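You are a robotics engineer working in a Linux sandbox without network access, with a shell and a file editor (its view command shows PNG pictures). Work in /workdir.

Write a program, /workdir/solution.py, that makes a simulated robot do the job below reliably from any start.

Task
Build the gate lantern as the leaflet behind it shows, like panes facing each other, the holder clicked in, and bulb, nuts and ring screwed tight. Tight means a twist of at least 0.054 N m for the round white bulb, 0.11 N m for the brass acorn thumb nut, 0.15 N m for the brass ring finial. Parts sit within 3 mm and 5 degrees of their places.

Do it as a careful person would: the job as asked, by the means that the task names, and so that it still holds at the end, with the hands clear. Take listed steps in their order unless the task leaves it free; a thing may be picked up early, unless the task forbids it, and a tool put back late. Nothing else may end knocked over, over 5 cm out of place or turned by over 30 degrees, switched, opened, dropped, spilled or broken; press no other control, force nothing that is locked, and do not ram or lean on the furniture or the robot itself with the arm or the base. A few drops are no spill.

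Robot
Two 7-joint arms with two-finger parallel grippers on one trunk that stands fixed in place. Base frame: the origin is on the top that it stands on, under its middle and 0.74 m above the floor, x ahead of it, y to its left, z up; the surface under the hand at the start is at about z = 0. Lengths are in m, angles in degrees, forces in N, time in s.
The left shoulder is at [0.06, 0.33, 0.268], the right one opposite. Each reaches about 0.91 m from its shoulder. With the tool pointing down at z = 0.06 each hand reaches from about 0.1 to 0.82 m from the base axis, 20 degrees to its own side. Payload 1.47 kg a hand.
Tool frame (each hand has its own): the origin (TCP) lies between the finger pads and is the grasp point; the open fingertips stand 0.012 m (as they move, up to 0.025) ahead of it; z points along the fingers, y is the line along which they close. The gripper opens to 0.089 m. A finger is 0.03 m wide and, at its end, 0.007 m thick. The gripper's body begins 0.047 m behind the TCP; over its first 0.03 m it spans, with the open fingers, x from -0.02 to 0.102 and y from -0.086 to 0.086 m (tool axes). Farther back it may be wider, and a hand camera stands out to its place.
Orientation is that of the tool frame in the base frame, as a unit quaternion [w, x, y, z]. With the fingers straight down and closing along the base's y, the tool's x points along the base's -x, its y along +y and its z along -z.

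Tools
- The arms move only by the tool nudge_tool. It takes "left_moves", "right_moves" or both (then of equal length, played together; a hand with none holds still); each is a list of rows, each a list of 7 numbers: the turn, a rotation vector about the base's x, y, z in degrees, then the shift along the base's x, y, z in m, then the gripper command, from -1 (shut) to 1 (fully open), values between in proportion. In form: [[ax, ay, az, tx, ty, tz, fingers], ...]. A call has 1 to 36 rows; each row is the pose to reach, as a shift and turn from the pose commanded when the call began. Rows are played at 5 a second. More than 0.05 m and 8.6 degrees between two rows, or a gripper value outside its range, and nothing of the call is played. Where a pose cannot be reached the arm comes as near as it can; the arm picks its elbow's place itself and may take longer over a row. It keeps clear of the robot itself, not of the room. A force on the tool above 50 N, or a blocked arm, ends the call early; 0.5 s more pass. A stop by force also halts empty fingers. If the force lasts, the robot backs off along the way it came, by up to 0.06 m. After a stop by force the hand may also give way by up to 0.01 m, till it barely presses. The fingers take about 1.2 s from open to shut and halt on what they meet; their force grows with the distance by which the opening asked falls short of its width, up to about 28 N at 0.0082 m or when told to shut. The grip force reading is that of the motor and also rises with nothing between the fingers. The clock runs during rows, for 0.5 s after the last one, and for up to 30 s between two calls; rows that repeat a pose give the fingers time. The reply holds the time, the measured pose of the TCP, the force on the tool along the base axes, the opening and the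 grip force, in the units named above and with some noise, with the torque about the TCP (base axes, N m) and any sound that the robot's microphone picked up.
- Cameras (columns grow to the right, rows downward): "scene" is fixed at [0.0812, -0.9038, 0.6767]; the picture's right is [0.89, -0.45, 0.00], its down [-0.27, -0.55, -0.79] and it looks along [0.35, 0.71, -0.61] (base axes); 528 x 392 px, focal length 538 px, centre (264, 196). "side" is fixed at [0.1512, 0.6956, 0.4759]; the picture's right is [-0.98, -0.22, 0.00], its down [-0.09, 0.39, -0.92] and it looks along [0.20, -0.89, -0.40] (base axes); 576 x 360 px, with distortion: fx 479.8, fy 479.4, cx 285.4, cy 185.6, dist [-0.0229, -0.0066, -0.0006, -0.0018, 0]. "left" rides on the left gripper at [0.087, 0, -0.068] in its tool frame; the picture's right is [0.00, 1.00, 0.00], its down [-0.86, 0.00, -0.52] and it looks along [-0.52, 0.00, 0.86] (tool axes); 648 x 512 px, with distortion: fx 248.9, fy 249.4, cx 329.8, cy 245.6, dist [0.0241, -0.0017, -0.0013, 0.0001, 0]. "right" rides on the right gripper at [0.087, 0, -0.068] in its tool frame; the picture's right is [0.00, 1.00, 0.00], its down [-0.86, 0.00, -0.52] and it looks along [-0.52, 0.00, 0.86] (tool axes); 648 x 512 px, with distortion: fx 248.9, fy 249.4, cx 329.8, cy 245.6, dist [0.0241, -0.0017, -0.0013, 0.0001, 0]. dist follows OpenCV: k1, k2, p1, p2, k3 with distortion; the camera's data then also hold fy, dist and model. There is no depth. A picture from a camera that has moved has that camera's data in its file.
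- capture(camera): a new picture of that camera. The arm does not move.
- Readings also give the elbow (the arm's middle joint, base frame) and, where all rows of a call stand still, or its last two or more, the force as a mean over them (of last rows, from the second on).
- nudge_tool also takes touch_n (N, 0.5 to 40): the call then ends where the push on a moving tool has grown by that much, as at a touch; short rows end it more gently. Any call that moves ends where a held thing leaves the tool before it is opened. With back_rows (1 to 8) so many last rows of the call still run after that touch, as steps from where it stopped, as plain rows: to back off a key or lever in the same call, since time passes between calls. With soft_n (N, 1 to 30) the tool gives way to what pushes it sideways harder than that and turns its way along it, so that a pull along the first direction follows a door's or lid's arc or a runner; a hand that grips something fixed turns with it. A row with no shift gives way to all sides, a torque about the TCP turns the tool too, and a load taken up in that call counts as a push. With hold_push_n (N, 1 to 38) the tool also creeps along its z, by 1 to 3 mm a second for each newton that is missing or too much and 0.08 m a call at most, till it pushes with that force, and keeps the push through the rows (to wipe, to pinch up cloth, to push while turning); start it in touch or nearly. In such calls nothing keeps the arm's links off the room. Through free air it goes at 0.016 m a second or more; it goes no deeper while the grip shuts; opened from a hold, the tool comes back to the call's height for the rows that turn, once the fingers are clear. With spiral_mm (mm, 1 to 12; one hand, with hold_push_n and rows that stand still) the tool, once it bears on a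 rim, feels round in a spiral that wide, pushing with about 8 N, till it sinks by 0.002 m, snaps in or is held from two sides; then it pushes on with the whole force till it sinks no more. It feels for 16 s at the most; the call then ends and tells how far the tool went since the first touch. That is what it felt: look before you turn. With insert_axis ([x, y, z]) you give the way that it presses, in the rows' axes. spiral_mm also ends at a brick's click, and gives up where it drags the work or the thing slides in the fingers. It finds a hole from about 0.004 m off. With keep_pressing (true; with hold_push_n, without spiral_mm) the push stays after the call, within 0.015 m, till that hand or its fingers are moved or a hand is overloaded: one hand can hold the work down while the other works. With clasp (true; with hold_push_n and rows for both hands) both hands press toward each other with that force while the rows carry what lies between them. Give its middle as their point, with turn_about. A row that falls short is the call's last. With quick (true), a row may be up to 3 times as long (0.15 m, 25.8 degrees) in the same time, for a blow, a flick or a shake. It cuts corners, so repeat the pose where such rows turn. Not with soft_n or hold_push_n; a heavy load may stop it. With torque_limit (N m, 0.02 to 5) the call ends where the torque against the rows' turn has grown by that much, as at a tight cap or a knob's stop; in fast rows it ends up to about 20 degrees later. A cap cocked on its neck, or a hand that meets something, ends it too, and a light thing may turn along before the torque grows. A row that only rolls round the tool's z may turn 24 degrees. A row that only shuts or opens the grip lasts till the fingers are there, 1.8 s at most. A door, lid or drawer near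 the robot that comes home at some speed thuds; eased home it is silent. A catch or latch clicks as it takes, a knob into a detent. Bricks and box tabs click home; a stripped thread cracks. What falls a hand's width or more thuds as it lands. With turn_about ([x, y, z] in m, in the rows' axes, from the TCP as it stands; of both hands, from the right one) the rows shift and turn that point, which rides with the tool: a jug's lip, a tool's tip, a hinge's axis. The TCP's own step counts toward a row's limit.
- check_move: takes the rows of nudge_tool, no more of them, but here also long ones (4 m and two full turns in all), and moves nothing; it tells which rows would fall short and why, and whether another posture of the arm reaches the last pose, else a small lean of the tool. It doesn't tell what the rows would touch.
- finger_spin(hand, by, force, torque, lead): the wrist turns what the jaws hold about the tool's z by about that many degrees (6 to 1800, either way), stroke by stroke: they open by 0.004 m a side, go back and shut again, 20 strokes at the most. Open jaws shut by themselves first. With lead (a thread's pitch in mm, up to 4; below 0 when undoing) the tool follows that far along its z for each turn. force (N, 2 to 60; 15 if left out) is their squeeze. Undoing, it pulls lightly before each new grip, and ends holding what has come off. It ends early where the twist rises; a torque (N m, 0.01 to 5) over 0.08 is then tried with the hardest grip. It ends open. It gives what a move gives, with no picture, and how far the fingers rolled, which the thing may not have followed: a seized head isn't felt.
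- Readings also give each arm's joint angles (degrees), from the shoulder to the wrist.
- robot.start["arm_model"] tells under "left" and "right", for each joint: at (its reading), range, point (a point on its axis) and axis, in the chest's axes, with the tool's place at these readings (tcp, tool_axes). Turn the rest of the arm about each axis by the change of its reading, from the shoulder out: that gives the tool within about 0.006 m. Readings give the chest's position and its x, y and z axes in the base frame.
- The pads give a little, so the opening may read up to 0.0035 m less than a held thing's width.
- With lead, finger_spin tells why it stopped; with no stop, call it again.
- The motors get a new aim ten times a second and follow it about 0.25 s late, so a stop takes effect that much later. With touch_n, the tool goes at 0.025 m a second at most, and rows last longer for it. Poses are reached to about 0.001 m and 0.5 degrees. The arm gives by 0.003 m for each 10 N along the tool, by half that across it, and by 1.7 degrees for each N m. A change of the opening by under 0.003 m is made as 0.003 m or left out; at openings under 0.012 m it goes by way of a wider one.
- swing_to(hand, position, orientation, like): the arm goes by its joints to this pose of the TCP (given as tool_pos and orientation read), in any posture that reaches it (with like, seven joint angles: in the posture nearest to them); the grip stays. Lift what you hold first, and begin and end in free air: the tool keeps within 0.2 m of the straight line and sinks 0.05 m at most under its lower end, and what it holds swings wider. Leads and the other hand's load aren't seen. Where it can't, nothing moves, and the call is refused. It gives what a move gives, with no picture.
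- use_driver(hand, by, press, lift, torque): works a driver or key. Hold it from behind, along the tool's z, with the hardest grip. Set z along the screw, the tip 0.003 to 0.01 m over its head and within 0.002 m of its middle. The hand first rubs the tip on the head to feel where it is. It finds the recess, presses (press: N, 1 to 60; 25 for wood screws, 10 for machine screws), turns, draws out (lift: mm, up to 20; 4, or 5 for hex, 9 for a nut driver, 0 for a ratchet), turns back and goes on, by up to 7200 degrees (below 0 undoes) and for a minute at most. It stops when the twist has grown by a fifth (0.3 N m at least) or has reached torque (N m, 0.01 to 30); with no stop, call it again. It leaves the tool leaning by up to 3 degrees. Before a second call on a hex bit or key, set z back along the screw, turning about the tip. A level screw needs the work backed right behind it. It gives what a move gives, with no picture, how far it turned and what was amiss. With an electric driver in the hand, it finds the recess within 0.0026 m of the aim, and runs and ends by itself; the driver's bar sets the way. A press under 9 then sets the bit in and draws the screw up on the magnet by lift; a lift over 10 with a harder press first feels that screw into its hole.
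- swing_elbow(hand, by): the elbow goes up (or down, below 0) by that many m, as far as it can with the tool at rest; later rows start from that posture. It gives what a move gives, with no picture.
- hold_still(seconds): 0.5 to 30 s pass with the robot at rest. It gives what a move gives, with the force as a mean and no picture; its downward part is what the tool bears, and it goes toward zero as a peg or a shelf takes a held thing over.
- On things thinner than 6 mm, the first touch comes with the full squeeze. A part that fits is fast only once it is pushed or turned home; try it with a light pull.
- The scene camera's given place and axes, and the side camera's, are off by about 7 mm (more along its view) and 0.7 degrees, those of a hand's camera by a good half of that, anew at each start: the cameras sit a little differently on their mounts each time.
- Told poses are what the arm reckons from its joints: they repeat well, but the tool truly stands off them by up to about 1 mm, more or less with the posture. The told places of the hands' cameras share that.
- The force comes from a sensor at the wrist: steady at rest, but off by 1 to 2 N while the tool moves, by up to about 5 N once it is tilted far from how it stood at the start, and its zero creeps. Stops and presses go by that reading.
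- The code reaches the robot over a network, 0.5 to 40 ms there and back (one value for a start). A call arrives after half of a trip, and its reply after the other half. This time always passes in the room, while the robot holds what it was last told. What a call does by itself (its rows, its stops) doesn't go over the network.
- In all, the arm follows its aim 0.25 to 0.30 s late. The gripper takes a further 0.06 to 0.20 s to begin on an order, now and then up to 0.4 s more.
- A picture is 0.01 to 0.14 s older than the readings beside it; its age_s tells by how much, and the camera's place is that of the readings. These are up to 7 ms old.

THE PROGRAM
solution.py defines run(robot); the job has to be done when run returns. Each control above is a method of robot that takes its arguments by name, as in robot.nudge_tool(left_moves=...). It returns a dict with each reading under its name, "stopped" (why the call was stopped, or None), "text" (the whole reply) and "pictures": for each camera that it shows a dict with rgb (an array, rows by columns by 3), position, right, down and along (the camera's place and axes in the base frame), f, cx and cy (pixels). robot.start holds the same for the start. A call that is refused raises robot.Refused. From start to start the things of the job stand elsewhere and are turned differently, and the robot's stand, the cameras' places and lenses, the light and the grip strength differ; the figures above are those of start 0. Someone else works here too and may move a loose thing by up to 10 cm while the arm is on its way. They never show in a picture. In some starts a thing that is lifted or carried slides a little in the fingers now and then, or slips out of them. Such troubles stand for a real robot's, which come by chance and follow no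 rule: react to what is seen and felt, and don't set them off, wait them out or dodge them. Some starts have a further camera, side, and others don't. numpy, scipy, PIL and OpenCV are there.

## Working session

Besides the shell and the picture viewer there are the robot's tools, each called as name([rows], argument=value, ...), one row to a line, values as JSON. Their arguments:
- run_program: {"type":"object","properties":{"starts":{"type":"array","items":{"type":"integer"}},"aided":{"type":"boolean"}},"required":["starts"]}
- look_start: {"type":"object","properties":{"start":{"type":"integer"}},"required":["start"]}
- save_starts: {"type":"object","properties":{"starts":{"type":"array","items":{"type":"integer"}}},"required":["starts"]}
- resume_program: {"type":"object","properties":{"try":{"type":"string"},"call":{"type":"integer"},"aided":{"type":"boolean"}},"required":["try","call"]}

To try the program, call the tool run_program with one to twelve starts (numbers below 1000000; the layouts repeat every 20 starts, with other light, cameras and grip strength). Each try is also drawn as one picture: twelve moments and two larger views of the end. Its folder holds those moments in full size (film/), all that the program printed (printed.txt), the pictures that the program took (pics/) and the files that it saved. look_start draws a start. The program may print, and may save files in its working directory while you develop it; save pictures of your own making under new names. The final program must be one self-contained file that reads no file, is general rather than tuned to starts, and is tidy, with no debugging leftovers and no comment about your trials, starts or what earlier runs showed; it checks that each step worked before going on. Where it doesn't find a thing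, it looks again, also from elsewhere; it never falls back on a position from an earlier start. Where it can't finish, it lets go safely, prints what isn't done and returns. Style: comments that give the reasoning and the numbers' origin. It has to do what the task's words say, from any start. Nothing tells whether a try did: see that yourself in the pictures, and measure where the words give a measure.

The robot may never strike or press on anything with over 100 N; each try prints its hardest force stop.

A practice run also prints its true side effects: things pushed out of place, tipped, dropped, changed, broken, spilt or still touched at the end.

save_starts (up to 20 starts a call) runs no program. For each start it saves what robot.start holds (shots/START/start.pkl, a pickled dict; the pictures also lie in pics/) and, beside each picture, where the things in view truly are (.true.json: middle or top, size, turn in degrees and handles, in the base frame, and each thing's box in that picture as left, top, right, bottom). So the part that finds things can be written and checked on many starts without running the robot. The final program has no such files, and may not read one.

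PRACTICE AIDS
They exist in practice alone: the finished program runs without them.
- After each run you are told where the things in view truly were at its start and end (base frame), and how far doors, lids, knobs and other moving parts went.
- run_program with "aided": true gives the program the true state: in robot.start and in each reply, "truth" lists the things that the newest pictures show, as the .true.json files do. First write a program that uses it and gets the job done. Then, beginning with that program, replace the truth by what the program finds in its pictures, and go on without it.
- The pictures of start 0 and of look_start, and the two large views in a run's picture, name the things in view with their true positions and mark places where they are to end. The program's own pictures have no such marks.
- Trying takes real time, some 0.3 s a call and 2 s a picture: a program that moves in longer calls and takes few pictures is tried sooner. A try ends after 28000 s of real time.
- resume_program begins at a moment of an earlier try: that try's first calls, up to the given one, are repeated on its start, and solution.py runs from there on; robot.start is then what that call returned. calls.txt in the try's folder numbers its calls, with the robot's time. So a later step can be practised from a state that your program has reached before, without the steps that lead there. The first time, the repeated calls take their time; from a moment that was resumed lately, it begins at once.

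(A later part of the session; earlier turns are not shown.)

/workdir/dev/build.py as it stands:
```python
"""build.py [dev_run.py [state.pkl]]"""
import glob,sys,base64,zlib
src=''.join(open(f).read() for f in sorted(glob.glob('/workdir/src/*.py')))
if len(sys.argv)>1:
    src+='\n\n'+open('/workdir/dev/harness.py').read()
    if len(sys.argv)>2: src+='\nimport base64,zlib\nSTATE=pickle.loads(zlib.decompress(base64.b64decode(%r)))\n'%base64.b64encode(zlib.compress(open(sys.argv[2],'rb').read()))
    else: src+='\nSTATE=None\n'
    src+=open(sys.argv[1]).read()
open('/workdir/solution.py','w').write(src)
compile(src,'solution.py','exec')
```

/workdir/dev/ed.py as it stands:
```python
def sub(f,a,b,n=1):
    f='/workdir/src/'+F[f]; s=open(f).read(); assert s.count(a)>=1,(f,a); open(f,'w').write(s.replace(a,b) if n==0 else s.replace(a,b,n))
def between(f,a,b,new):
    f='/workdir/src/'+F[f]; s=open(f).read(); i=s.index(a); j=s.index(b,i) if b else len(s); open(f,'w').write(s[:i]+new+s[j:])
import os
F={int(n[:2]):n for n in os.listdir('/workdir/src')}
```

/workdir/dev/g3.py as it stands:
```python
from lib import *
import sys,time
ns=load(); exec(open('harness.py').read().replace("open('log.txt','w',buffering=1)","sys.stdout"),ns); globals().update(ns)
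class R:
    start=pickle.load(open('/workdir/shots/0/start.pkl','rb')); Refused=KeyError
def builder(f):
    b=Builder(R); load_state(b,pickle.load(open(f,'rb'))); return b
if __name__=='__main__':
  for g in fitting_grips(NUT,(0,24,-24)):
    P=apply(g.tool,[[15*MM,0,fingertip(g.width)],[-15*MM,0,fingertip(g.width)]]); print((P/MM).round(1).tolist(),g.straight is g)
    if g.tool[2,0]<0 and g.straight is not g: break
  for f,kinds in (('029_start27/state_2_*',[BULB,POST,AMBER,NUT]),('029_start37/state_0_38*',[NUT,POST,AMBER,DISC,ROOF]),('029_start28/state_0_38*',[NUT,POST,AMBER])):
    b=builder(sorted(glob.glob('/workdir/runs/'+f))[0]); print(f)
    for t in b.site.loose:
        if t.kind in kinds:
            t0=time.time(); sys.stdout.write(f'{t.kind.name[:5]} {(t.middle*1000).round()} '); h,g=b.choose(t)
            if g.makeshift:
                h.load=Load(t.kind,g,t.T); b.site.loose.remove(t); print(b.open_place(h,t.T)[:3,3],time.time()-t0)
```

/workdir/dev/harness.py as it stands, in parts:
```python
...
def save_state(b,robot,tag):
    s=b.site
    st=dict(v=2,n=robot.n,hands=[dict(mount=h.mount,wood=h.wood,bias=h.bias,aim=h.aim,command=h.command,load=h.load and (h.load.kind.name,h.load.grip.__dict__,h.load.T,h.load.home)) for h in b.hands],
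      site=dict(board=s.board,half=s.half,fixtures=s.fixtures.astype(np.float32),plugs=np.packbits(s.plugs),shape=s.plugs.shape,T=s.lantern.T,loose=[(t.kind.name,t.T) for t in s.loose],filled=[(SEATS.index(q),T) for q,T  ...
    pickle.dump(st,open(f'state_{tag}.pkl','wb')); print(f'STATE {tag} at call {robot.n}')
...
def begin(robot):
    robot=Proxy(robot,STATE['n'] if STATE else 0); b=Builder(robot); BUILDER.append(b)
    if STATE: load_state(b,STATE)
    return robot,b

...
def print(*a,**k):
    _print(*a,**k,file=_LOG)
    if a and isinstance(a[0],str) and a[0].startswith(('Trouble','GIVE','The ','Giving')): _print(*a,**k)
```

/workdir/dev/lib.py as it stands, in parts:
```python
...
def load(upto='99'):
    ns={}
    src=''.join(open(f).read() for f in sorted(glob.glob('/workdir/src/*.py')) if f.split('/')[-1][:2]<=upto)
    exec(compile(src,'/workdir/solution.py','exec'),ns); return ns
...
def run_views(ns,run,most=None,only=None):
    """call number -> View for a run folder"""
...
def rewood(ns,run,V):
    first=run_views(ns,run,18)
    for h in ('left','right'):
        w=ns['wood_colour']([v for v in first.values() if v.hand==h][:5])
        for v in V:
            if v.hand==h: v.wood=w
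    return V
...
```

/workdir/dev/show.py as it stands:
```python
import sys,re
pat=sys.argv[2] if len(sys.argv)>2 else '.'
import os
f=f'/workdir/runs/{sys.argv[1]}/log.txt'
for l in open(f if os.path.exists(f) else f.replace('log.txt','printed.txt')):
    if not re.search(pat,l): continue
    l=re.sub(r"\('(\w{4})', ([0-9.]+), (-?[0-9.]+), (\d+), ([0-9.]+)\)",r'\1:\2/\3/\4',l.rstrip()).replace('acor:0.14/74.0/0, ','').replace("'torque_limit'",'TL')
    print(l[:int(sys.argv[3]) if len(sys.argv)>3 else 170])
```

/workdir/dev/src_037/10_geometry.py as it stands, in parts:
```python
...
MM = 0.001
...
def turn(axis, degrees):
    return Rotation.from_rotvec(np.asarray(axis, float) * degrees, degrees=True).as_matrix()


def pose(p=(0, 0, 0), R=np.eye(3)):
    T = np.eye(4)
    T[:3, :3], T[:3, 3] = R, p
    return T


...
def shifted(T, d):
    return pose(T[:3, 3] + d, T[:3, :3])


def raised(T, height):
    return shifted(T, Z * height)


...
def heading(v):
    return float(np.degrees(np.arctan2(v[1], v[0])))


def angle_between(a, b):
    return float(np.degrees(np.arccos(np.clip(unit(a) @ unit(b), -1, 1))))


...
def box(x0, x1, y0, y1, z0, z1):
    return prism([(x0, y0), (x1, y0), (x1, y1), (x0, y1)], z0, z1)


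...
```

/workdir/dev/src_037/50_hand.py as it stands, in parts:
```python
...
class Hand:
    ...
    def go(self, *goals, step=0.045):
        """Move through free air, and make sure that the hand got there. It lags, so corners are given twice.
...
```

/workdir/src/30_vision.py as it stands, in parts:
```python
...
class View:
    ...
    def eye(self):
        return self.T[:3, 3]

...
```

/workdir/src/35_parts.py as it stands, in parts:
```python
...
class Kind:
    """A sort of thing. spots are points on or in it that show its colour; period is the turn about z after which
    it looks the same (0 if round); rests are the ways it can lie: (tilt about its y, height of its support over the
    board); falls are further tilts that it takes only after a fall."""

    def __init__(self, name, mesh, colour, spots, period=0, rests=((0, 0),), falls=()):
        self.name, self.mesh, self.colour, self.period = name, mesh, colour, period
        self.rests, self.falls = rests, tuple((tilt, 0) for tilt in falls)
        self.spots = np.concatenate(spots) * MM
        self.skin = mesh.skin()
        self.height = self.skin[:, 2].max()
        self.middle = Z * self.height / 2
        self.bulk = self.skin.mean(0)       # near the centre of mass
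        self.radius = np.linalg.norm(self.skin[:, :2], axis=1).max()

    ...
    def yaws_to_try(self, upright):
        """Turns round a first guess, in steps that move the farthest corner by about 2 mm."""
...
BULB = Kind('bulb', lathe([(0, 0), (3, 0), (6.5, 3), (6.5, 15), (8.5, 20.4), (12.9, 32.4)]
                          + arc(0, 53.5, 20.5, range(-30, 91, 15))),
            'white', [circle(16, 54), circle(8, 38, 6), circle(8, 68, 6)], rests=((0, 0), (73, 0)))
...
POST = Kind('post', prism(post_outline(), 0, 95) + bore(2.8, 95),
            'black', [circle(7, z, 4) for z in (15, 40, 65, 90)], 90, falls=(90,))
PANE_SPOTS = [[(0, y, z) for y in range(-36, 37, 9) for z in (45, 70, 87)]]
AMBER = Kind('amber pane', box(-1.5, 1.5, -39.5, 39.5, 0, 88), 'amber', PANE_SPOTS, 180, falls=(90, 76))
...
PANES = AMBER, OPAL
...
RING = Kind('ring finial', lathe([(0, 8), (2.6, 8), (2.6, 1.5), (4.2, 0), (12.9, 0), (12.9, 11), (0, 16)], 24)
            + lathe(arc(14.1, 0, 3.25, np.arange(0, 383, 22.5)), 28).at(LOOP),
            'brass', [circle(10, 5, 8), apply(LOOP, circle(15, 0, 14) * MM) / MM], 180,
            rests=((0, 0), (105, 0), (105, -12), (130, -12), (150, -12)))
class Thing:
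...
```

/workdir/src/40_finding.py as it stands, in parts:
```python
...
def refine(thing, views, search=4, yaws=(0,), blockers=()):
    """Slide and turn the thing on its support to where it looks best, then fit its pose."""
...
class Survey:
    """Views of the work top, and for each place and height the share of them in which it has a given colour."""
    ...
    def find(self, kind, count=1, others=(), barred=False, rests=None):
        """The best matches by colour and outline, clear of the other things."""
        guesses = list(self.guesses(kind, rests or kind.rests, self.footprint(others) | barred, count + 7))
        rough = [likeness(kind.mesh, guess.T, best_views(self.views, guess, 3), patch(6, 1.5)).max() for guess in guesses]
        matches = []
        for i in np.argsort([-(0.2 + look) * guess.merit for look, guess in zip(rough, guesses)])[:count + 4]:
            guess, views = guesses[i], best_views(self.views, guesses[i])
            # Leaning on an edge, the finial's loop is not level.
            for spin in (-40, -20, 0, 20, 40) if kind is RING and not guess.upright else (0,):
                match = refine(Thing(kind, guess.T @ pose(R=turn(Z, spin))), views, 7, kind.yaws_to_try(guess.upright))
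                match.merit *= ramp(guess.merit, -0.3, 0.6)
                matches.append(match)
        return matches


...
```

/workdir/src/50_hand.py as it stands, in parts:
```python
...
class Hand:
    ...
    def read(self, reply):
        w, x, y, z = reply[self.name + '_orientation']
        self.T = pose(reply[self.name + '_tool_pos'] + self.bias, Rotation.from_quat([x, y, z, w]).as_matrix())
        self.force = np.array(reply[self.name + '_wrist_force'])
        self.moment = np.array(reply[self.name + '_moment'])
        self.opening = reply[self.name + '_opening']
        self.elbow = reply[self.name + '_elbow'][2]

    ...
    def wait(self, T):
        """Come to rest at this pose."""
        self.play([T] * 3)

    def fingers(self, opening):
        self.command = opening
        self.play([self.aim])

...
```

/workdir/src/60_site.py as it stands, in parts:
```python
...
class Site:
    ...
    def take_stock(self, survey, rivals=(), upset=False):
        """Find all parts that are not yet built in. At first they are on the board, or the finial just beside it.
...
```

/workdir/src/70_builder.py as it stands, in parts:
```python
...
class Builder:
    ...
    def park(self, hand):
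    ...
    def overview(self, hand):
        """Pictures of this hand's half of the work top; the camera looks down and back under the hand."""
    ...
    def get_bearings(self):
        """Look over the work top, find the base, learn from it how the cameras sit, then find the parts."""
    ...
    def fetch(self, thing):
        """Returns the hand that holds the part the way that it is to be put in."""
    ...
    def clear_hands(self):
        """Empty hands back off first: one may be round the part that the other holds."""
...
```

```bash
cd /workdir/dev && cat > /tmp/e.py <<'EOF'
from ed import *
sub(35,"board); falls are further tilts that it takes only after a fall.","board); falls are further ones that it takes only after a fall.")
sub(35,"self.rests, self.falls = rests, tuple((tilt, 0) for tilt in falls)","self.rests, self.falls = rests, falls")
sub(35,"falls=(90,))","falls=((90, 0),))",0)
between(35,"PANE_SPOTS =","PANES =",'''PANE_SPOTS = [[(0, y, z) for y in range(-36, 37, 12) for z in (4, 25, 45, 65, 85)]]
PANE_FALLS = (90, 0), (90, 22), (76, 0), (60, 0), (45, 0), (30, 0)      # flat, across two racks, leaning on something
AMBER = Kind('amber pane', box(-1.5, 1.5, -39.5, 39.5, 0, 88), 'amber', PANE_SPOTS, 180, falls=PANE_FALLS)
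OPAL = Kind('opal pane', AMBER.mesh, 'white', PANE_SPOTS, 180, falls=PANE_FALLS)
''')
between(40,"            # Leaning on an edge, the finial","                match.merit *=",'''            # Leaning on an edge, the finial's loop is not level; and a pane's colour does not tell its longer sides.
            spins = {RING: [turn(Z, a) for a in (-20, 20, -40, 40)], AMBER: [turn(X, 90)], OPAL: [turn(X, 90)]}
            for R in [np.eye(3)] + spins.get(kind, []) * (not guess.upright):
                spun = Thing(kind, guess.T @ pose(kind.middle - R @ kind.middle, R))
                match = refine(spun, views, 18 if kind in PANES else 7, kind.yaws_to_try(guess.upright))
''')
EOF
PYTHONPATH=.:$PYTHONPATH python /tmp/e.py
cat > r8.py <<'EOF'
def run(robot):
    """drop two panes, then take overview pictures"""
    robot,b=begin(robot); b.get_bearings(); save_state(b,robot,'a')
    rng=np.random.default_rng(int(abs(robot.start['left_tool_pos'][0])*1e6))
    for kind in (AMBER,OPAL):
        ts=[t for t in b.site.loose if t.kind is kind]; t=ts[rng.integers(2)]
        try:
            hand=b.fetch(t)
        except Trouble as e:
            print('Trouble',e); b.clear_hands(); continue
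        up=rng.uniform(0.03,0.12); hand.go(raised(hand.aim,up))
        if rng.random()<0.3: hand.go(raised(hand.aim,0.12-up),shifted(hand.aim,[rng.uniform(-0.02,0.02),-rng.uniform(0,0.03),0.12-up]))
        hand.load=None; hand.fingers(0.014); hand.wait(hand.aim)
    views=[v for hand in b.hands for v in b.overview(hand)]
    T=robot.r.hold_still(seconds=0.5)
    b.park(b.hands[1])
    tr={}
    for rep in TRUTHS:
        for t in rep:
            if 'pane' in t['name']: tr[t['name']]=t
    print('The panes',[(t['name'][:5],t['centre'],t['yaw'],t['tilt']) for t in tr.values()])
TRUTHS=[]
_w=watch
def watch(b,rep,h): TRUTHS.append(rep['truth']); _w(b,rep,h)
EOF
cd .. && python dev/build.py dev/r8.py; python - <<'EOF'
import json,glob
f=sorted(glob.glob('/workdir/shots/0/pics/*scene*.true.json'))[0]
d=json.load(open(f)); d=d if isinstance(d,list) else d.get('things',d)
print([t for t in d if 'pane' in t['name']])
EOF
```

```text
[{'name': 'amber pane', 'centre': [0.255, 0.145, 0.056], 'size': [0.079, 0.003, 0.088], 'yaw': -90.0, 'tilt': 0, 'foot_top_z': [0.012, 0.1], 'box': [111, 115, 126, 163]}, {'name': 'opal pane', 'centre': [0.325, 0.145, 0.056], 'size': [0.079, 0.003, 0.088], 'yaw': -90.0, 'tilt': 0, 'foot_top_z': [0.012, 0.1], 'box': [142, 108, 159, 158]}, {'name': 'amber pane', 'centre': [0.395, 0.145, 0.056], 'size': [0.079, 0.003, 0.088], 'yaw': -90.0, 'tilt': 0, 'foot_top_z': [0.012, 0.1], 'box': [172, 101, 189, 150]}, {'name': 'opal pane', 'centre': [0.465, 0.145, 0.056], 'size': [0.079, 0.003, 0.088], 'yaw': -90.0, 'tilt': 0, 'foot_top_z': [0.012, 0.1], 'box': [201, 95, 217, 143]}]
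```

```bash
cd /workdir && python - <<'EOF'
s=open('dev/r8.py').read()
i=s.index("    tr={}"); j=s.index("TRUTHS=[]")
s=s[:i]+"""    tr=[t for rep in TRUTHS[-12:] for t in rep if 'pane' in t['name'] and t['tilt']]
    print('The panes',{(t['name'][:5],*t['centre'],t['yaw'],t['tilt']) for t in tr})
"""+s[j:]
open('dev/r8.py','w').write(s)
EOF
python dev/build.py dev/r8.py
```

```text
(no output)
```

run_program(starts=[50,21,48,55], aided=true)

```text
start 50: the program ran to its end; ended at 162 s after 88 calls; force stops 0; side effects: none; picture: runs/040_start50/film.png
truly, at the start (base frame, m): silver cone reflector middle [0.335, 0.08, 0.032], turned -90.0 degrees; grooved corner post middle [0.255, 0.155, 0.06], turned -90.0 degrees; amber pane middle [0.255, 0.245, 0.056], turned -90.0 degrees; grooved corner post middle [0.325, 0.155, 0.06], turned -90.0 degrees; opal pane middle [0.325, 0.245, 0.056], turned -90.0 degrees; grooved corner post middle [0.395, 0.155, 0.06], turned -90.0 degrees; amber pane middle [0.395, 0.245, 0.056], turned -90.0 degrees; grooved corner post middle [0.465, 0.155, 0.06], turned -90.0 degrees; opal pane middle [0.465, 0.245, 0.056], turned -90.0 degrees; square top frame middle [0.345, -0.22, 0.031], turned -90.0 degrees; copper lantern roof middle [0.47, -0.22, 0.047], turned -90.0 degrees; black rain disc middle [0.34, -0.345, 0.027], turned -90.0 degrees; ivory lamp holder middle [0.253, 0.082, 0.025], turned -179.0 degrees; round white bulb middle [0.415, 0.075, 0.049], turned -90.0 degrees; brass acorn thumb nut middle [0.245, -0.18, 0.021], turned -90.0 degrees; brass acorn thumb nut middle [0.23, -0.222, 0.021], turned -176.0 degrees
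truly, at the end (base frame, m): silver cone reflector middle [0.335, 0.08, 0.032], turned -90.0 degrees; grooved corner post middle [0.255, 0.155, 0.06], turned -90.0 degrees; amber pane middle [0.255, 0.245, 0.056], turned -90.0 degrees; grooved corner post middle [0.325, 0.155, 0.06], turned -90.0 degrees; opal pane middle [0.325, 0.245, 0.056], turned -90.0 degrees; grooved corner post middle [0.395, 0.155, 0.06], turned -90.0 degrees; amber pane middle [0.395, 0.246, 0.056], turned -90.0 degrees; grooved corner post middle [0.465, 0.155, 0.06], turned -90.0 degrees; opal pane middle [0.465, 0.245, 0.056], turned -90.0 degrees; square top frame middle [0.345, -0.22, 0.031], turned -90.0 degrees; copper lantern roof middle [0.47, -0.22, 0.047], turned -90.0 degrees; black rain disc middle [0.34, -0.345, 0.027], turned -90.0 degrees; ivory lamp holder middle [0.251, 0.082, 0.025], turned 171.0 degrees; round white bulb middle [0.415, 0.075, 0.049], turned -90.0 degrees; brass acorn thumb nut middle [0.245, -0.18, 0.021], turned -90.0 degrees; brass acorn thumb nut middle [0.23, -0.222, 0.021], turned -176.0 degrees
The panes set()

start 21: the program ran to its end; ended at 170 s after 92 calls; force stops 0; side effects: none; picture: runs/040_start21/film.png
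truly, at the start (base frame, m): silver cone reflector middle [0.285, 0.08, 0.032], turned -90.0 degrees; grooved corner post middle [0.205, 0.155, 0.06], turned -90.0 degrees; amber pane middle [0.205, 0.245, 0.056], turned -90.0 degrees; grooved corner post middle [0.275, 0.155, 0.06], turned -90.0 degrees; opal pane middle [0.275, 0.245, 0.056], turned -90.0 degrees; grooved corner post middle [0.345, 0.155, 0.06], turned -90.0 degrees; amber pane middle [0.345, 0.245, 0.056], turned -90.0 degrees; grooved corner post middle [0.415, 0.155, 0.06], turned -90.0 degrees; opal pane middle [0.415, 0.245, 0.056], turned -90.0 degrees; square top frame middle [0.295, -0.22, 0.031], turned -90.0 degrees; copper lantern roof middle [0.42, -0.22, 0.047], turned -90.0 degrees; black rain disc middle [0.29, -0.345, 0.027], turned -90.0 degrees; ivory lamp holder middle [0.205, 0.07, 0.035], turned -90.0 degrees; round white bulb middle [0.365, 0.075, 0.049], turned -90.0 degrees; brass acorn thumb nut middle [0.195, -0.18, 0.021], turned -90.0 degrees; brass acorn thumb nut middle [0.183, -0.216, 0.021], turned 86.0 degrees
truly, at the end (base frame, m): silver cone reflector middle [0.285, 0.08, 0.032], turned -90.0 degrees; grooved corner post middle [0.205, 0.155, 0.06], turned -90.0 degrees; amber pane middle [0.205, 0.245, 0.056], turned -90.0 degrees; grooved corner post middle [0.275, 0.155, 0.06], turned -90.0 degrees; opal pane middle [0.275, 0.277, 0.056], turned -90.0 degrees; grooved corner post middle [0.345, 0.155, 0.06], turned -90.0 degrees; amber pane middle [0.345, 0.245, 0.056], turned -90.0 degrees; grooved corner post middle [0.415, 0.155, 0.06], turned -90.0 degrees; opal pane middle [0.415, 0.245, 0.056], turned -90.0 degrees; square top frame middle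 [0.295, -0.22, 0.031], turned -90.0 degrees; copper lantern roof middle [0.42, -0.22, 0.047], turned -90.0 degrees; black rain disc middle [0.29, -0.345, 0.027], turned -90.0 degrees; ivory lamp holder middle [0.205, 0.07, 0.035], turned -90.0 degrees; round white bulb middle [0.365, 0.075, 0.049], turned -90.0 degrees; brass acorn thumb nut middle [0.195, -0.18, 0.021], turned -90.0 degrees; brass acorn thumb nut middle [0.183, -0.216, 0.021], turned 85.0 degrees
The panes set()

start 48: the program ran to its end; ended at 167 s after 89 calls; force stops 0; side effects: none; picture: runs/040_start48/film.png
truly, at the start (base frame, m): silver cone reflector middle [0.441, 0.152, 0.032], turned -13.0 degrees; grooved corner post middle [0.205, 0.255, 0.06], turned -90.0 degrees; amber pane middle [0.205, 0.345, 0.056], turned -90.0 degrees; grooved corner post middle [0.275, 0.255, 0.06], turned -90.0 degrees; opal pane middle [0.275, 0.345, 0.056], turned -90.0 degrees; grooved corner post middle [0.345, 0.255, 0.06], turned -90.0 degrees; amber pane middle [0.345, 0.345, 0.056], turned -90.0 degrees; grooved corner post middle [0.415, 0.255, 0.06], turned -90.0 degrees; opal pane middle [0.415, 0.345, 0.056], turned -90.0 degrees; square top frame middle [0.295, -0.12, 0.031], turned -90.0 degrees; copper lantern roof middle [0.42, -0.12, 0.047], turned -90.0 degrees; black rain disc middle [0.29, -0.245, 0.027], turned -90.0 degrees; ivory lamp holder middle [0.205, 0.17, 0.035], turned -90.0 degrees; round white bulb middle [0.365, 0.175, 0.049], turned -90.0 degrees; brass acorn thumb nut middle [0.195, -0.08, 0.021], turned -90.0 degrees; brass acorn thumb nut middle [0.195, -0.135, 0.021], turned -90.0 degrees
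truly, at the end (base frame, m): silver cone reflector middle [0.441, 0.152, 0.032], turned -13.0 degrees; grooved corner post middle [0.205, 0.255, 0.06], turned -90.0 degrees; amber pane middle [0.205, 0.345, 0.056], turned -90.0 degrees; grooved corner post middle [0.275, 0.255, 0.06], turned -90.0 degrees; opal pane middle [0.275, 0.345, 0.056], turned -90.0 degrees; grooved corner post middle [0.345, 0.255, 0.06], turned -90.0 degrees; amber pane middle [0.346, 0.347, 0.056], turned -90.0 degrees; grooved corner post middle [0.415, 0.255, 0.06], turned -90.0 degrees; opal pane middle [0.415, 0.345, 0.056], turned -90.0 degrees; square top frame middle [0.295, -0.12, 0.031], turned -90.0 degrees; copper lantern roof middle [0.42, -0.12, 0.047], turned -90.0 degrees; black rain disc middle [0.29, -0.245, 0.027], turned -90.0 degrees; ivory lamp holder middle [0.205, 0.17, 0.035], turned -90.0 degrees; round white bulb middle [0.365, 0.175, 0.049], turned -90.0 degrees; brass acorn thumb nut middle [0.195, -0.08, 0.021], turned -90.0 degrees; brass acorn thumb nut middle [0.195, -0.135, 0.021], turned -90.0 degrees
The panes {('amber', 0.346, 0.347, 0.056, -90.0, 2)}

start 55: the program ran to its end; ended at 164 s after 89 calls; force stops 0; side effects: none; picture: runs/040_start55/film.png
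truly, at the start (base frame, m): silver cone reflector middle [0.285, 0.13, 0.032], turned -90.0 degrees; grooved corner post middle [0.205, 0.205, 0.06], turned -90.0 degrees; amber pane middle [0.205, 0.295, 0.056], turned -90.0 degrees; grooved corner post middle [0.275, 0.205, 0.06], turned -90.0 degrees; opal pane middle [0.275, 0.295, 0.056], turned -90.0 degrees; grooved corner post middle [0.345, 0.205, 0.06], turned -90.0 degrees; amber pane middle [0.345, 0.295, 0.056], turned -90.0 degrees; grooved corner post middle [0.415, 0.205, 0.06], turned -90.0 degrees; opal pane middle [0.415, 0.295, 0.056], turned -90.0 degrees; square top frame middle [0.295, -0.17, 0.031], turned -90.0 degrees; copper lantern roof middle [0.42, -0.17, 0.047], turned -90.0 degrees; black rain disc middle [0.29, -0.295, 0.027], turned -90.0 degrees; ivory lamp holder middle [0.205, 0.12, 0.035], turned -90.0 degrees; round white bulb middle [0.365, 0.125, 0.049], turned -90.0 degrees; brass acorn thumb nut middle [0.195, -0.13, 0.021], turned -90.0 degrees; brass acorn thumb nut middle [0.195, -0.185, 0.021], turned -90.0 degrees
truly, at the end (base frame, m): silver cone reflector middle [0.285, 0.13, 0.032], turned -90.0 degrees; grooved corner post middle [0.205, 0.205, 0.06], turned -90.0 degrees; amber pane middle [0.205, 0.295, 0.056], turned -90.0 degrees; grooved corner post middle [0.275, 0.205, 0.06], turned -90.0 degrees; opal pane middle [0.316, 0.293, 0.045], turned -90.0 degrees; grooved corner post middle [0.345, 0.205, 0.06], turned -90.0 degrees; amber pane middle [0.347, 0.294, 0.056], turned -90.0 degrees; grooved corner post middle [0.415, 0.205, 0.06], turned -90.0 degrees; opal pane middle [0.415, 0.295, 0.056], turned -90.0 degrees; square top frame middle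 [0.295, -0.17, 0.031], turned -90.0 degrees; copper lantern roof middle [0.42, -0.17, 0.047], turned -90.0 degrees; black rain disc middle [0.29, -0.295, 0.027], turned -90.0 degrees; ivory lamp holder middle [0.205, 0.12, 0.035], turned -90.0 degrees; round white bulb middle [0.365, 0.125, 0.049], turned -90.0 degrees; brass acorn thumb nut middle [0.195, -0.13, 0.021], turned -90.0 degrees; brass acorn thumb nut middle [0.195, -0.185, 0.021], turned -90.0 degrees
The panes {('amber', 0.347, 0.294, 0.056, -90.0, 3), ('opal ', 0.316, 0.293, 0.045, -90.0, 42)}
```

```bash
cd /workdir && python dev/show.py 040_start50 "swing|^   \[[1-6]\]" 200 | head -16; python - <<'EOF'
s=open('dev/r8.py').read()
i=s.index("    for kind in (AMBER,OPAL):"); j=s.index("TRUTHS=[]")
s=s[:i]+"""    panes=[t for t in b.site.loose if t.kind in PANES]; rng.shuffle(panes)
    for k,t in enumerate(panes):
        try:
            hand=b.fetch(t)
            up=rng.uniform(0.03,0.12); hand.go(raised(hand.aim,up))
            hand.go(shifted(hand.aim,[rng.choice([-1,1])*rng.uniform(0.002,0.02),rng.uniform(-0.01,0.03),0]))
            hand.load=None; hand.fingers(0.014); hand.wait(hand.aim)
        except Trouble as e:
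            print('Trouble',e); b.clear_hands()
        if k%2:
            n=robot.n; views=[v for hand in b.hands for v in b.overview(hand)]
            tr=[t for rep in TRUTHS[-10:] for t in rep if 'pane' in t['name']]
            print('The panes',n,robot.n,{(t['name'][:1],*t['centre'],t['yaw'],t['tilt']) for t in tr})
"""+s[j:]
open('dev/r8.py','w').write(s)
EOF
python dev/build.py dev/r8.py
```

```text
   [1] t=2.9 swing r  {'position': [0.3, -0.47, 0.34], 'orientation': [0.0, 1.0, 0.0, 0.0], 'like': [-25, -40, 0, 139, 0, 81, -28]} p=[299.8, -470.4, 339.8] F=[-0.2, 0.2, 0.2] Mz=0.0 w=88.8/0.1 j=[-28
   [2] t=6.7 swing l  {'position': [0.3, 0.47, 0.34], 'orientation': [0.0, 1.0, 0.0, 0.0], 'like': [-25, -40, 0, 139, 0, 81, -28]} p=[300.1, 470.0, 340.5] F=[0.0, 0.2, 0.1] Mz=-0.01 w=88.8/0.2 j=[-28,
   [3] t=8.0 nudge r 4  p=[400.6, -399.6, 259.6] F=[-0.3, 0.2, 0.3] Mz=0.03 w=88.8/0.0 j=[-22, -25, 9, 136, 4, 69, -16] ez=0.56
   [4] capture right
   [5] t=11.0 nudge r 12  p=[299.5, -280.1, 260.2] F=[-0.2, 0.2, 0.4] Mz=0.01 w=88.8/0.0 j=[7, -48, 4, 150, 2, 78, -81] ez=0.50
   [6] capture right
   [13] t=22.0 swing r  {'position': [0.3, -0.47, 0.34], 'orientation': [0.0, 1.0, 0.0, 0.0], 'like': [-25, -40, 0, 139, 0, 81, -28]} p=[299.7, -469.9, 340.0] F=[0.0, 0.3, -0.1] Mz=0.01 w=88.8/0.0 j=[
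   [34] t=60.0 swing l  {'position': [0.3, 0.47, 0.34], 'orientation': [0.0, 1.0, 0.0, 0.0], 'like': [-25, -40, 0, 139, 0, 81, -28]} p=[300.4, 470.4, 340.1] F=[0.3, 0.1, 0.4] Mz=0.0 w=88.8/0.0 j=[-28,
   [44] t=101.6 swing r  {'position': [0.3, -0.47, 0.34], 'orientation': [0.0, 1.0, 0.0, 0.0], 'like': [-25, -40, 0, 139, 0, 81, -28]} p=[299.6, -469.8, 340.3] F=[0.0, 0.1, 0.0] Mz=0.01 w=88.8/0.1 j=[
   [65] t=127.9 swing l  {'position': [0.3, 0.47, 0.34], 'orientation': [0.0, 1.0, 0.0, 0.0], 'like': [-25, -40, 0, 139, 0, 81, -28]} p=[299.7, 470.3, 340.4] F=[0.1, -0.3, 0.2] Mz=-0.01 w=14.0/0.0 j=[
   [76] t=144.8 swing r  {'position': [0.3, -0.47, 0.34], 'orientation': [0.0, 1.0, 0.0, 0.0], 'like': [-25, -40, 0, 139, 0, 81, -28]} p=[300.1, -470.4, 339.9] F=[-0.2, 0.3, -0.3] Mz=0.03 w=88.8/0.1 j
   [87] t=161.5 swing l  {'position': [0.3, 0.47, 0.34], 'orientation': [0.0, 1.0, 0.0, 0.0], 'like': [-25, -40, 0, 139, 0, 81, -28]} p=[299.2, 470.6, 339.5] F=[0.2, 0.0, 0.3] Mz=-0.01 w=88.8/0.2 j=[-
```

run_program(starts=[54,48,56], aided=true)

```text
start 54: the program ran to its end; ended at 230 s after 136 calls; force stops 0; side effects: none; picture: runs/041_start54/film.png
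truly, at the start (base frame, m): silver cone reflector middle [0.335, 0.18, 0.032], turned -90.0 degrees; grooved corner post middle [0.255, 0.255, 0.06], turned -90.0 degrees; amber pane middle [0.255, 0.345, 0.056], turned -90.0 degrees; grooved corner post middle [0.325, 0.255, 0.06], turned -90.0 degrees; opal pane middle [0.325, 0.345, 0.056], turned -90.0 degrees; grooved corner post middle [0.395, 0.255, 0.06], turned -90.0 degrees; amber pane middle [0.395, 0.345, 0.056], turned -90.0 degrees; grooved corner post middle [0.465, 0.255, 0.06], turned -90.0 degrees; opal pane middle [0.465, 0.345, 0.056], turned -90.0 degrees; square top frame middle [0.345, -0.12, 0.031], turned -90.0 degrees; copper lantern roof middle [0.47, -0.12, 0.047], turned -90.0 degrees; black rain disc middle [0.34, -0.245, 0.027], turned -90.0 degrees; ivory lamp holder middle [0.255, 0.17, 0.035], turned -90.0 degrees; round white bulb middle [0.415, 0.175, 0.049], turned -90.0 degrees; brass acorn thumb nut middle [0.245, -0.08, 0.021], turned -90.0 degrees; brass acorn thumb nut middle [0.245, -0.135, 0.021], turned -90.0 degrees
truly, at the end (base frame, m): silver cone reflector middle [0.335, 0.18, 0.032], turned -90.0 degrees; grooved corner post middle [0.255, 0.255, 0.06], turned -90.0 degrees; amber pane middle [0.296, 0.347, 0.036], turned -90.0 degrees; grooved corner post middle [0.325, 0.255, 0.06], turned -90.0 degrees; opal pane middle [0.34, 0.347, 0.056], turned -90.0 degrees; grooved corner post middle [0.395, 0.255, 0.06], turned -90.0 degrees; amber pane middle [0.414, 0.356, 0.034], turned -90.0 degrees; grooved corner post middle [0.465, 0.255, 0.06], turned -90.0 degrees; opal pane middle [0.414, 0.371, 0.031], turned -91.0 degrees; square top frame middle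 [0.345, -0.12, 0.031], turned -90.0 degrees; copper lantern roof middle [0.47, -0.12, 0.047], turned -90.0 degrees; black rain disc middle [0.34, -0.245, 0.027], turned -90.0 degrees; ivory lamp holder middle [0.255, 0.17, 0.035], turned -90.0 degrees; round white bulb middle [0.415, 0.175, 0.049], turned -90.0 degrees; brass acorn thumb nut middle [0.245, -0.08, 0.021], turned -90.0 degrees; brass acorn thumb nut middle [0.245, -0.135, 0.021], turned -90.0 degrees
The panes 69 92 {('o', 0.327, 0.345, 0.056, -90.0, 3), ('o', 0.424, 0.37, 0.045, -90.0, 42), ('a', 0.289, 0.348, 0.057, -90.0, 56), ('a', 0.393, 0.345, 0.056, -90.0, 3)}
The panes 113 136 {('a', 0.414, 0.356, 0.034, -90.0, 66), ('o', 0.414, 0.371, 0.031, -91.0, 66), ('o', 0.34, 0.347, 0.056, -90.0, 6), ('a', 0.296, 0.347, 0.036, -90.0, 90)}

start 48: the program ran to its end; ended at 239 s after 138 calls; force stops 0; side effects: none; picture: runs/041_start48/film.png
truly, at the start (base frame, m): silver cone reflector middle [0.441, 0.152, 0.032], turned -13.0 degrees; grooved corner post middle [0.205, 0.255, 0.06], turned -90.0 degrees; amber pane middle [0.205, 0.345, 0.056], turned -90.0 degrees; grooved corner post middle [0.275, 0.255, 0.06], turned -90.0 degrees; opal pane middle [0.275, 0.345, 0.056], turned -90.0 degrees; grooved corner post middle [0.345, 0.255, 0.06], turned -90.0 degrees; amber pane middle [0.345, 0.345, 0.056], turned -90.0 degrees; grooved corner post middle [0.415, 0.255, 0.06], turned -90.0 degrees; opal pane middle [0.415, 0.345, 0.056], turned -90.0 degrees; square top frame middle [0.295, -0.12, 0.031], turned -90.0 degrees; copper lantern roof middle [0.42, -0.12, 0.047], turned -90.0 degrees; black rain disc middle [0.29, -0.245, 0.027], turned -90.0 degrees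; ivory lamp holder middle [0.205, 0.17, 0.035], turned -90.0 degrees; round white bulb middle [0.365, 0.175, 0.049], turned -90.0 degrees; brass acorn thumb nut middle [0.195, -0.08, 0.021], turned -90.0 degrees; brass acorn thumb nut middle [0.195, -0.135, 0.021], turned -90.0 degrees
truly, at the end (base frame, m): silver cone reflector middle [0.441, 0.152, 0.032], turned -13.0 degrees; grooved corner post middle [0.205, 0.255, 0.06], turned -90.0 degrees; amber pane middle [0.239, 0.366, 0.057], turned -90.0 degrees; grooved corner post middle [0.275, 0.255, 0.06], turned -90.0 degrees; opal pane middle [0.277, 0.345, 0.056], turned -90.0 degrees; grooved corner post middle [0.345, 0.255, 0.06], turned -90.0 degrees; amber pane middle [0.307, 0.343, 0.048], turned -90.0 degrees; grooved corner post middle [0.415, 0.255, 0.06], turned -90.0 degrees; opal pane middle [0.474, 0.345, 0.014], turned -90.0 degrees; square top frame middle [0.295, -0.12, 0.031], turned -90.0 degrees; copper lantern roof middle [0.42, -0.12, 0.047], turned -90.0 degrees; black rain disc middle [0.29, -0.245, 0.027], turned -90.0 degrees; ivory lamp holder middle [0.205, 0.17, 0.035], turned -90.0 degrees; round white bulb middle [0.365, 0.175, 0.049], turned -90.0 degrees; brass acorn thumb nut middle [0.195, -0.08, 0.021], turned -90.0 degrees; brass acorn thumb nut middle [0.195, -0.135, 0.021], turned -90.0 degrees
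The panes 72 95 {('a', 0.307, 0.343, 0.048, -90.0, 37), ('a', 0.239, 0.366, 0.057, -90.0, 56), ('o', 0.277, 0.345, 0.056, -90.0, 3), ('o', 0.415, 0.345, 0.056, -90.0, 0)}
Trouble the fingers did not close on the opal pane
The panes 117 138 {('o', 0.474, 0.345, 0.014, -90.0, 90), ('a', 0.307, 0.343, 0.048, -90.0, 37), ('a', 0.239, 0.366, 0.057, -90.0, 56), ('o', 0.277, 0.345, 0.056, -90.0, 3)}

start 56: the program ran to its end; ended at 219 s after 132 calls; force stops 0; side effects: none; picture: runs/041_start56/film.png
truly, at the start (base frame, m): silver cone reflector middle [0.335, 0.08, 0.032], turned -90.0 degrees; grooved corner post middle [0.255, 0.155, 0.06], turned -90.0 degrees; amber pane middle [0.255, 0.245, 0.056], turned -90.0 degrees; grooved corner post middle [0.325, 0.155, 0.06], turned -90.0 degrees; opal pane middle [0.325, 0.245, 0.056], turned -90.0 degrees; grooved corner post middle [0.395, 0.155, 0.06], turned -90.0 degrees; amber pane middle [0.395, 0.245, 0.056], turned -90.0 degrees; grooved corner post middle [0.465, 0.155, 0.06], turned -90.0 degrees; opal pane middle [0.465, 0.245, 0.056], turned -90.0 degrees; square top frame middle [0.345, -0.22, 0.031], turned -90.0 degrees; copper lantern roof middle [0.474, -0.25, 0.047], turned 95.0 degrees; black rain disc middle [0.34, -0.345, 0.027], turned -90.0 degrees; ivory lamp holder middle [0.266, 0.075, 0.025], turned 86.0 degrees; round white bulb middle [0.415, 0.075, 0.049], turned -90.0 degrees; brass acorn thumb nut middle [0.245, -0.18, 0.021], turned -90.0 degrees; brass acorn thumb nut middle [0.245, -0.235, 0.021], turned -90.0 degrees
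truly, at the end (base frame, m): silver cone reflector middle [0.335, 0.08, 0.032], turned -90.0 degrees; grooved corner post middle [0.255, 0.155, 0.06], turned -90.0 degrees; amber pane middle [0.19, 0.239, 0.01], turned -90.0 degrees; grooved corner post middle [0.325, 0.155, 0.06], turned -90.0 degrees; opal pane middle [0.274, 0.236, 0.031], turned -90.0 degrees; grooved corner post middle [0.395, 0.155, 0.06], turned -90.0 degrees; amber pane middle [0.408, 0.243, 0.035], turned -92.0 degrees; grooved corner post middle [0.465, 0.155, 0.06], turned -90.0 degrees; opal pane middle [0.424, 0.26, 0.037], turned -91.0 degrees; square top frame middle [0.345, -0.22, 0.031], turned -90.0 degrees; copper lantern roof middle [0.474, -0.25, 0.047], turned 95.0 degrees; black rain disc middle [0.34, -0.345, 0.027], turned -90.0 degrees; ivory lamp holder middle [0.265, 0.077, 0.025], turned 113.0 degrees; round white bulb middle [0.415, 0.075, 0.049], turned -90.0 degrees; brass acorn thumb nut middle [0.245, -0.18, 0.021], turned -90.0 degrees; brass acorn thumb nut middle [0.245, -0.235, 0.021], turned -90.0 degrees
The panes 65 88 {('a', 0.19, 0.239, 0.01, -90.0, 101), ('o', 0.274, 0.236, 0.031, -90.0, 66), ('a', 0.395, 0.245, 0.056, -90.0, 0), ('o', 0.465, 0.245, 0.056, -90.0, 0)}
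The panes 109 132 {('a', 0.19, 0.239, 0.01, -90.0, 101), ('o', 0.424, 0.26, 0.037, -91.0, 87), ('o', 0.274, 0.236, 0.031, -90.0, 66), ('a', 0.408, 0.243, 0.035, -92.0, 93)}
```

```bash
cd /workdir/dev && cat > p1.py <<'EOF'
"""fallen panes offline"""
from g3 import *
import re
EP=[]
for f in sorted(glob.glob('/workdir/runs/041_*')):
    for l in open(f+'/log.txt'):
        m=re.match(r'The panes (\d+) (\d+) (.*)',l)
        if m: EP.append((f.split('/')[-1],'state_a.pkl',range(int(m[1]),int(m[2])+1),eval(m[3])))
EP.append(('040_start55','state_a.pkl',range(64,90),{('a',0.347,0.294,0.056,-90,3),('o',0.316,0.293,0.045,-90,42),('a',0.205,0.295,0.056,-90,0),('o',0.415,0.295,0.056,-90,0)}))
EP.append(('037_start49','state_10_302.pkl',range(314,345),{('o',0.427,0.243,0.036,-88,90)}))
def episode(k):
    run,st,calls,truth=EP[k]
    views=list(run_views(ns,run,only=set(calls)).values())
    if run<'040': rewood(ns,run,views)
    b=builder(f'/workdir/runs/{run}/{st}'); return b,views,truth
if __name__=='__main__':
  for k in map(int,sys.argv[1:]):
    b,views,truth=episode(k); s=b.site; S=Survey(views); t0=time.process_time()
    keep=[t for t in s.loose if t.kind not in PANES]
    ns['print']=lambda *a,**k:0
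    ns['SEARCH_ORDER']=(POST,AMBER,BULB,OPAL); s.take_stock(S,upset=True)
    ns['_print'](k,EP[k][0],len(views),round(time.process_time()-t0),'s')
    for c,*p,yaw,tilt in sorted(truth):
        ts=[t for t in s.loose if t.kind in PANES and t.kind.name[0]==c]
        t=min(ts,key=lambda t:np.linalg.norm(t.middle-p),default=None)
        ns['_print']('   ',c,p,tilt,t and (((t.middle-p)/MM).round(),round(angle_between(t.T[:3,2],Z)),round(heading(t.T[:3,1])),round(float(t.merit),2)))
EOF
(python p1.py 0 1 2 3 > /tmp/a.txt 2>&1 & python p1.py 4 5 6 7 > /tmp/b.txt 2>&1; wait); cat /tmp/a.txt /tmp/b.txt
```

```text
0 041_start48 10 20 s
    a [0.239, 0.366, 0.057] 56 (array([-13.,   7., -15.]), 95, -11, 0.57)
    a [0.307, 0.343, 0.048] 37 (array([-24.,   7., -21.]), 76, -95, 0.35)
    o [0.277, 0.345, 0.056] 3 (array([137.,  -1.,   0.]), 0, 90, 0.55)
    o [0.415, 0.345, 0.056] 0 (array([-1., -1.,  0.]), 0, 90, 0.55)
1 041_start48 10 21 s
    a [0.239, 0.366, 0.057] 56 (array([-11.,   1., -11.]), 47, 89, 0.57)
    a [0.307, 0.343, 0.048] 37 (array([-21.,   7., -20.]), 77, -98, 0.35)
    o [0.277, 0.345, 0.056] 3 (array([199., -16., -18.]), 88, 0, 0.43)
    o [0.474, 0.345, 0.014] 90 (array([-0.,  0., -0.]), 90, -90, 0.93)
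2 041_start54 10 25 s
    a [0.289, 0.348, 0.057] 56 (array([ -7.,   2., -11.]), 50, 87, 0.51)
    a [0.393, 0.345, 0.056] 3 (array([-63.,   0.,  -0.]), 0, 90, 0.51)
    o [0.327, 0.345, 0.056] 3 (array([ 99.,  26., -11.]), 42, -90, 0.76)
    o [0.424, 0.37, 0.045] 42 (array([2., 1., 0.]), 42, -90, 0.76)
3 041_start54 10 26 s
    a [0.296, 0.347, 0.036] 90 (array([119.,   9.,  -1.]), 67, -91, 0.76)
    a [0.414, 0.356, 0.034] 66 (array([1., 0., 1.]), 67, -91, 0.76)
    o [0.34, 0.347, 0.056] 6 None
    o [0.414, 0.371, 0.031] 66 None
4 041_start56 10 20 s
    a [0.19, 0.239, 0.01] 101 (array([188.,   4.,  43.]), 24, 91, 0.47)
    a [0.395, 0.245, 0.056] 0 (array([ 1.,  0., -0.]), 0, 90, 0.69)
    o [0.274, 0.236, 0.031] 66 (array([-2., -0.,  5.]), 82, -91, 0.6)
    o [0.465, 0.245, 0.056] 0 (array([ 1.,  0., -0.]), 0, 90, 0.79)
5 041_start56 10 20 s
    a [0.19, 0.239, 0.01] 101 (array([ 6., -2., 21.]), 65, 90, 0.42)
    a [0.408, 0.243, 0.035] 93 (array([17., 17.,  3.]), 93, 89, 0.69)
    o [0.274, 0.236, 0.031] 66 (array([-3., -1.,  5.]), 82, -90, 0.62)
    o [0.424, 0.26, 0.037] 87 (array([-153.,  -25.,   -1.]), 82, -90, 0.62)
6 040_start55 10 19 s
    a [0.205, 0.295, 0.056] 0 (array([ 1., -1., -0.]), 0, 89, 0.7)
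    a [0.347, 0.294, 0.056] 3 (array([ 2., -1., -0.]), 0, 90, 0.53)
    o [0.316, 0.293, 0.045] 42 (array([ 4., -1.,  4.]), 33, 90, 0.69)
    o [0.415, 0.295, 0.056] 0 (array([-0., -0., -0.]), 0, 90, 0.67)
7 037_start49 14 9 s
    o [0.427, 0.243, 0.036] 90 (array([ 1., -1., -1.]), 90, 91, 0.94)
```

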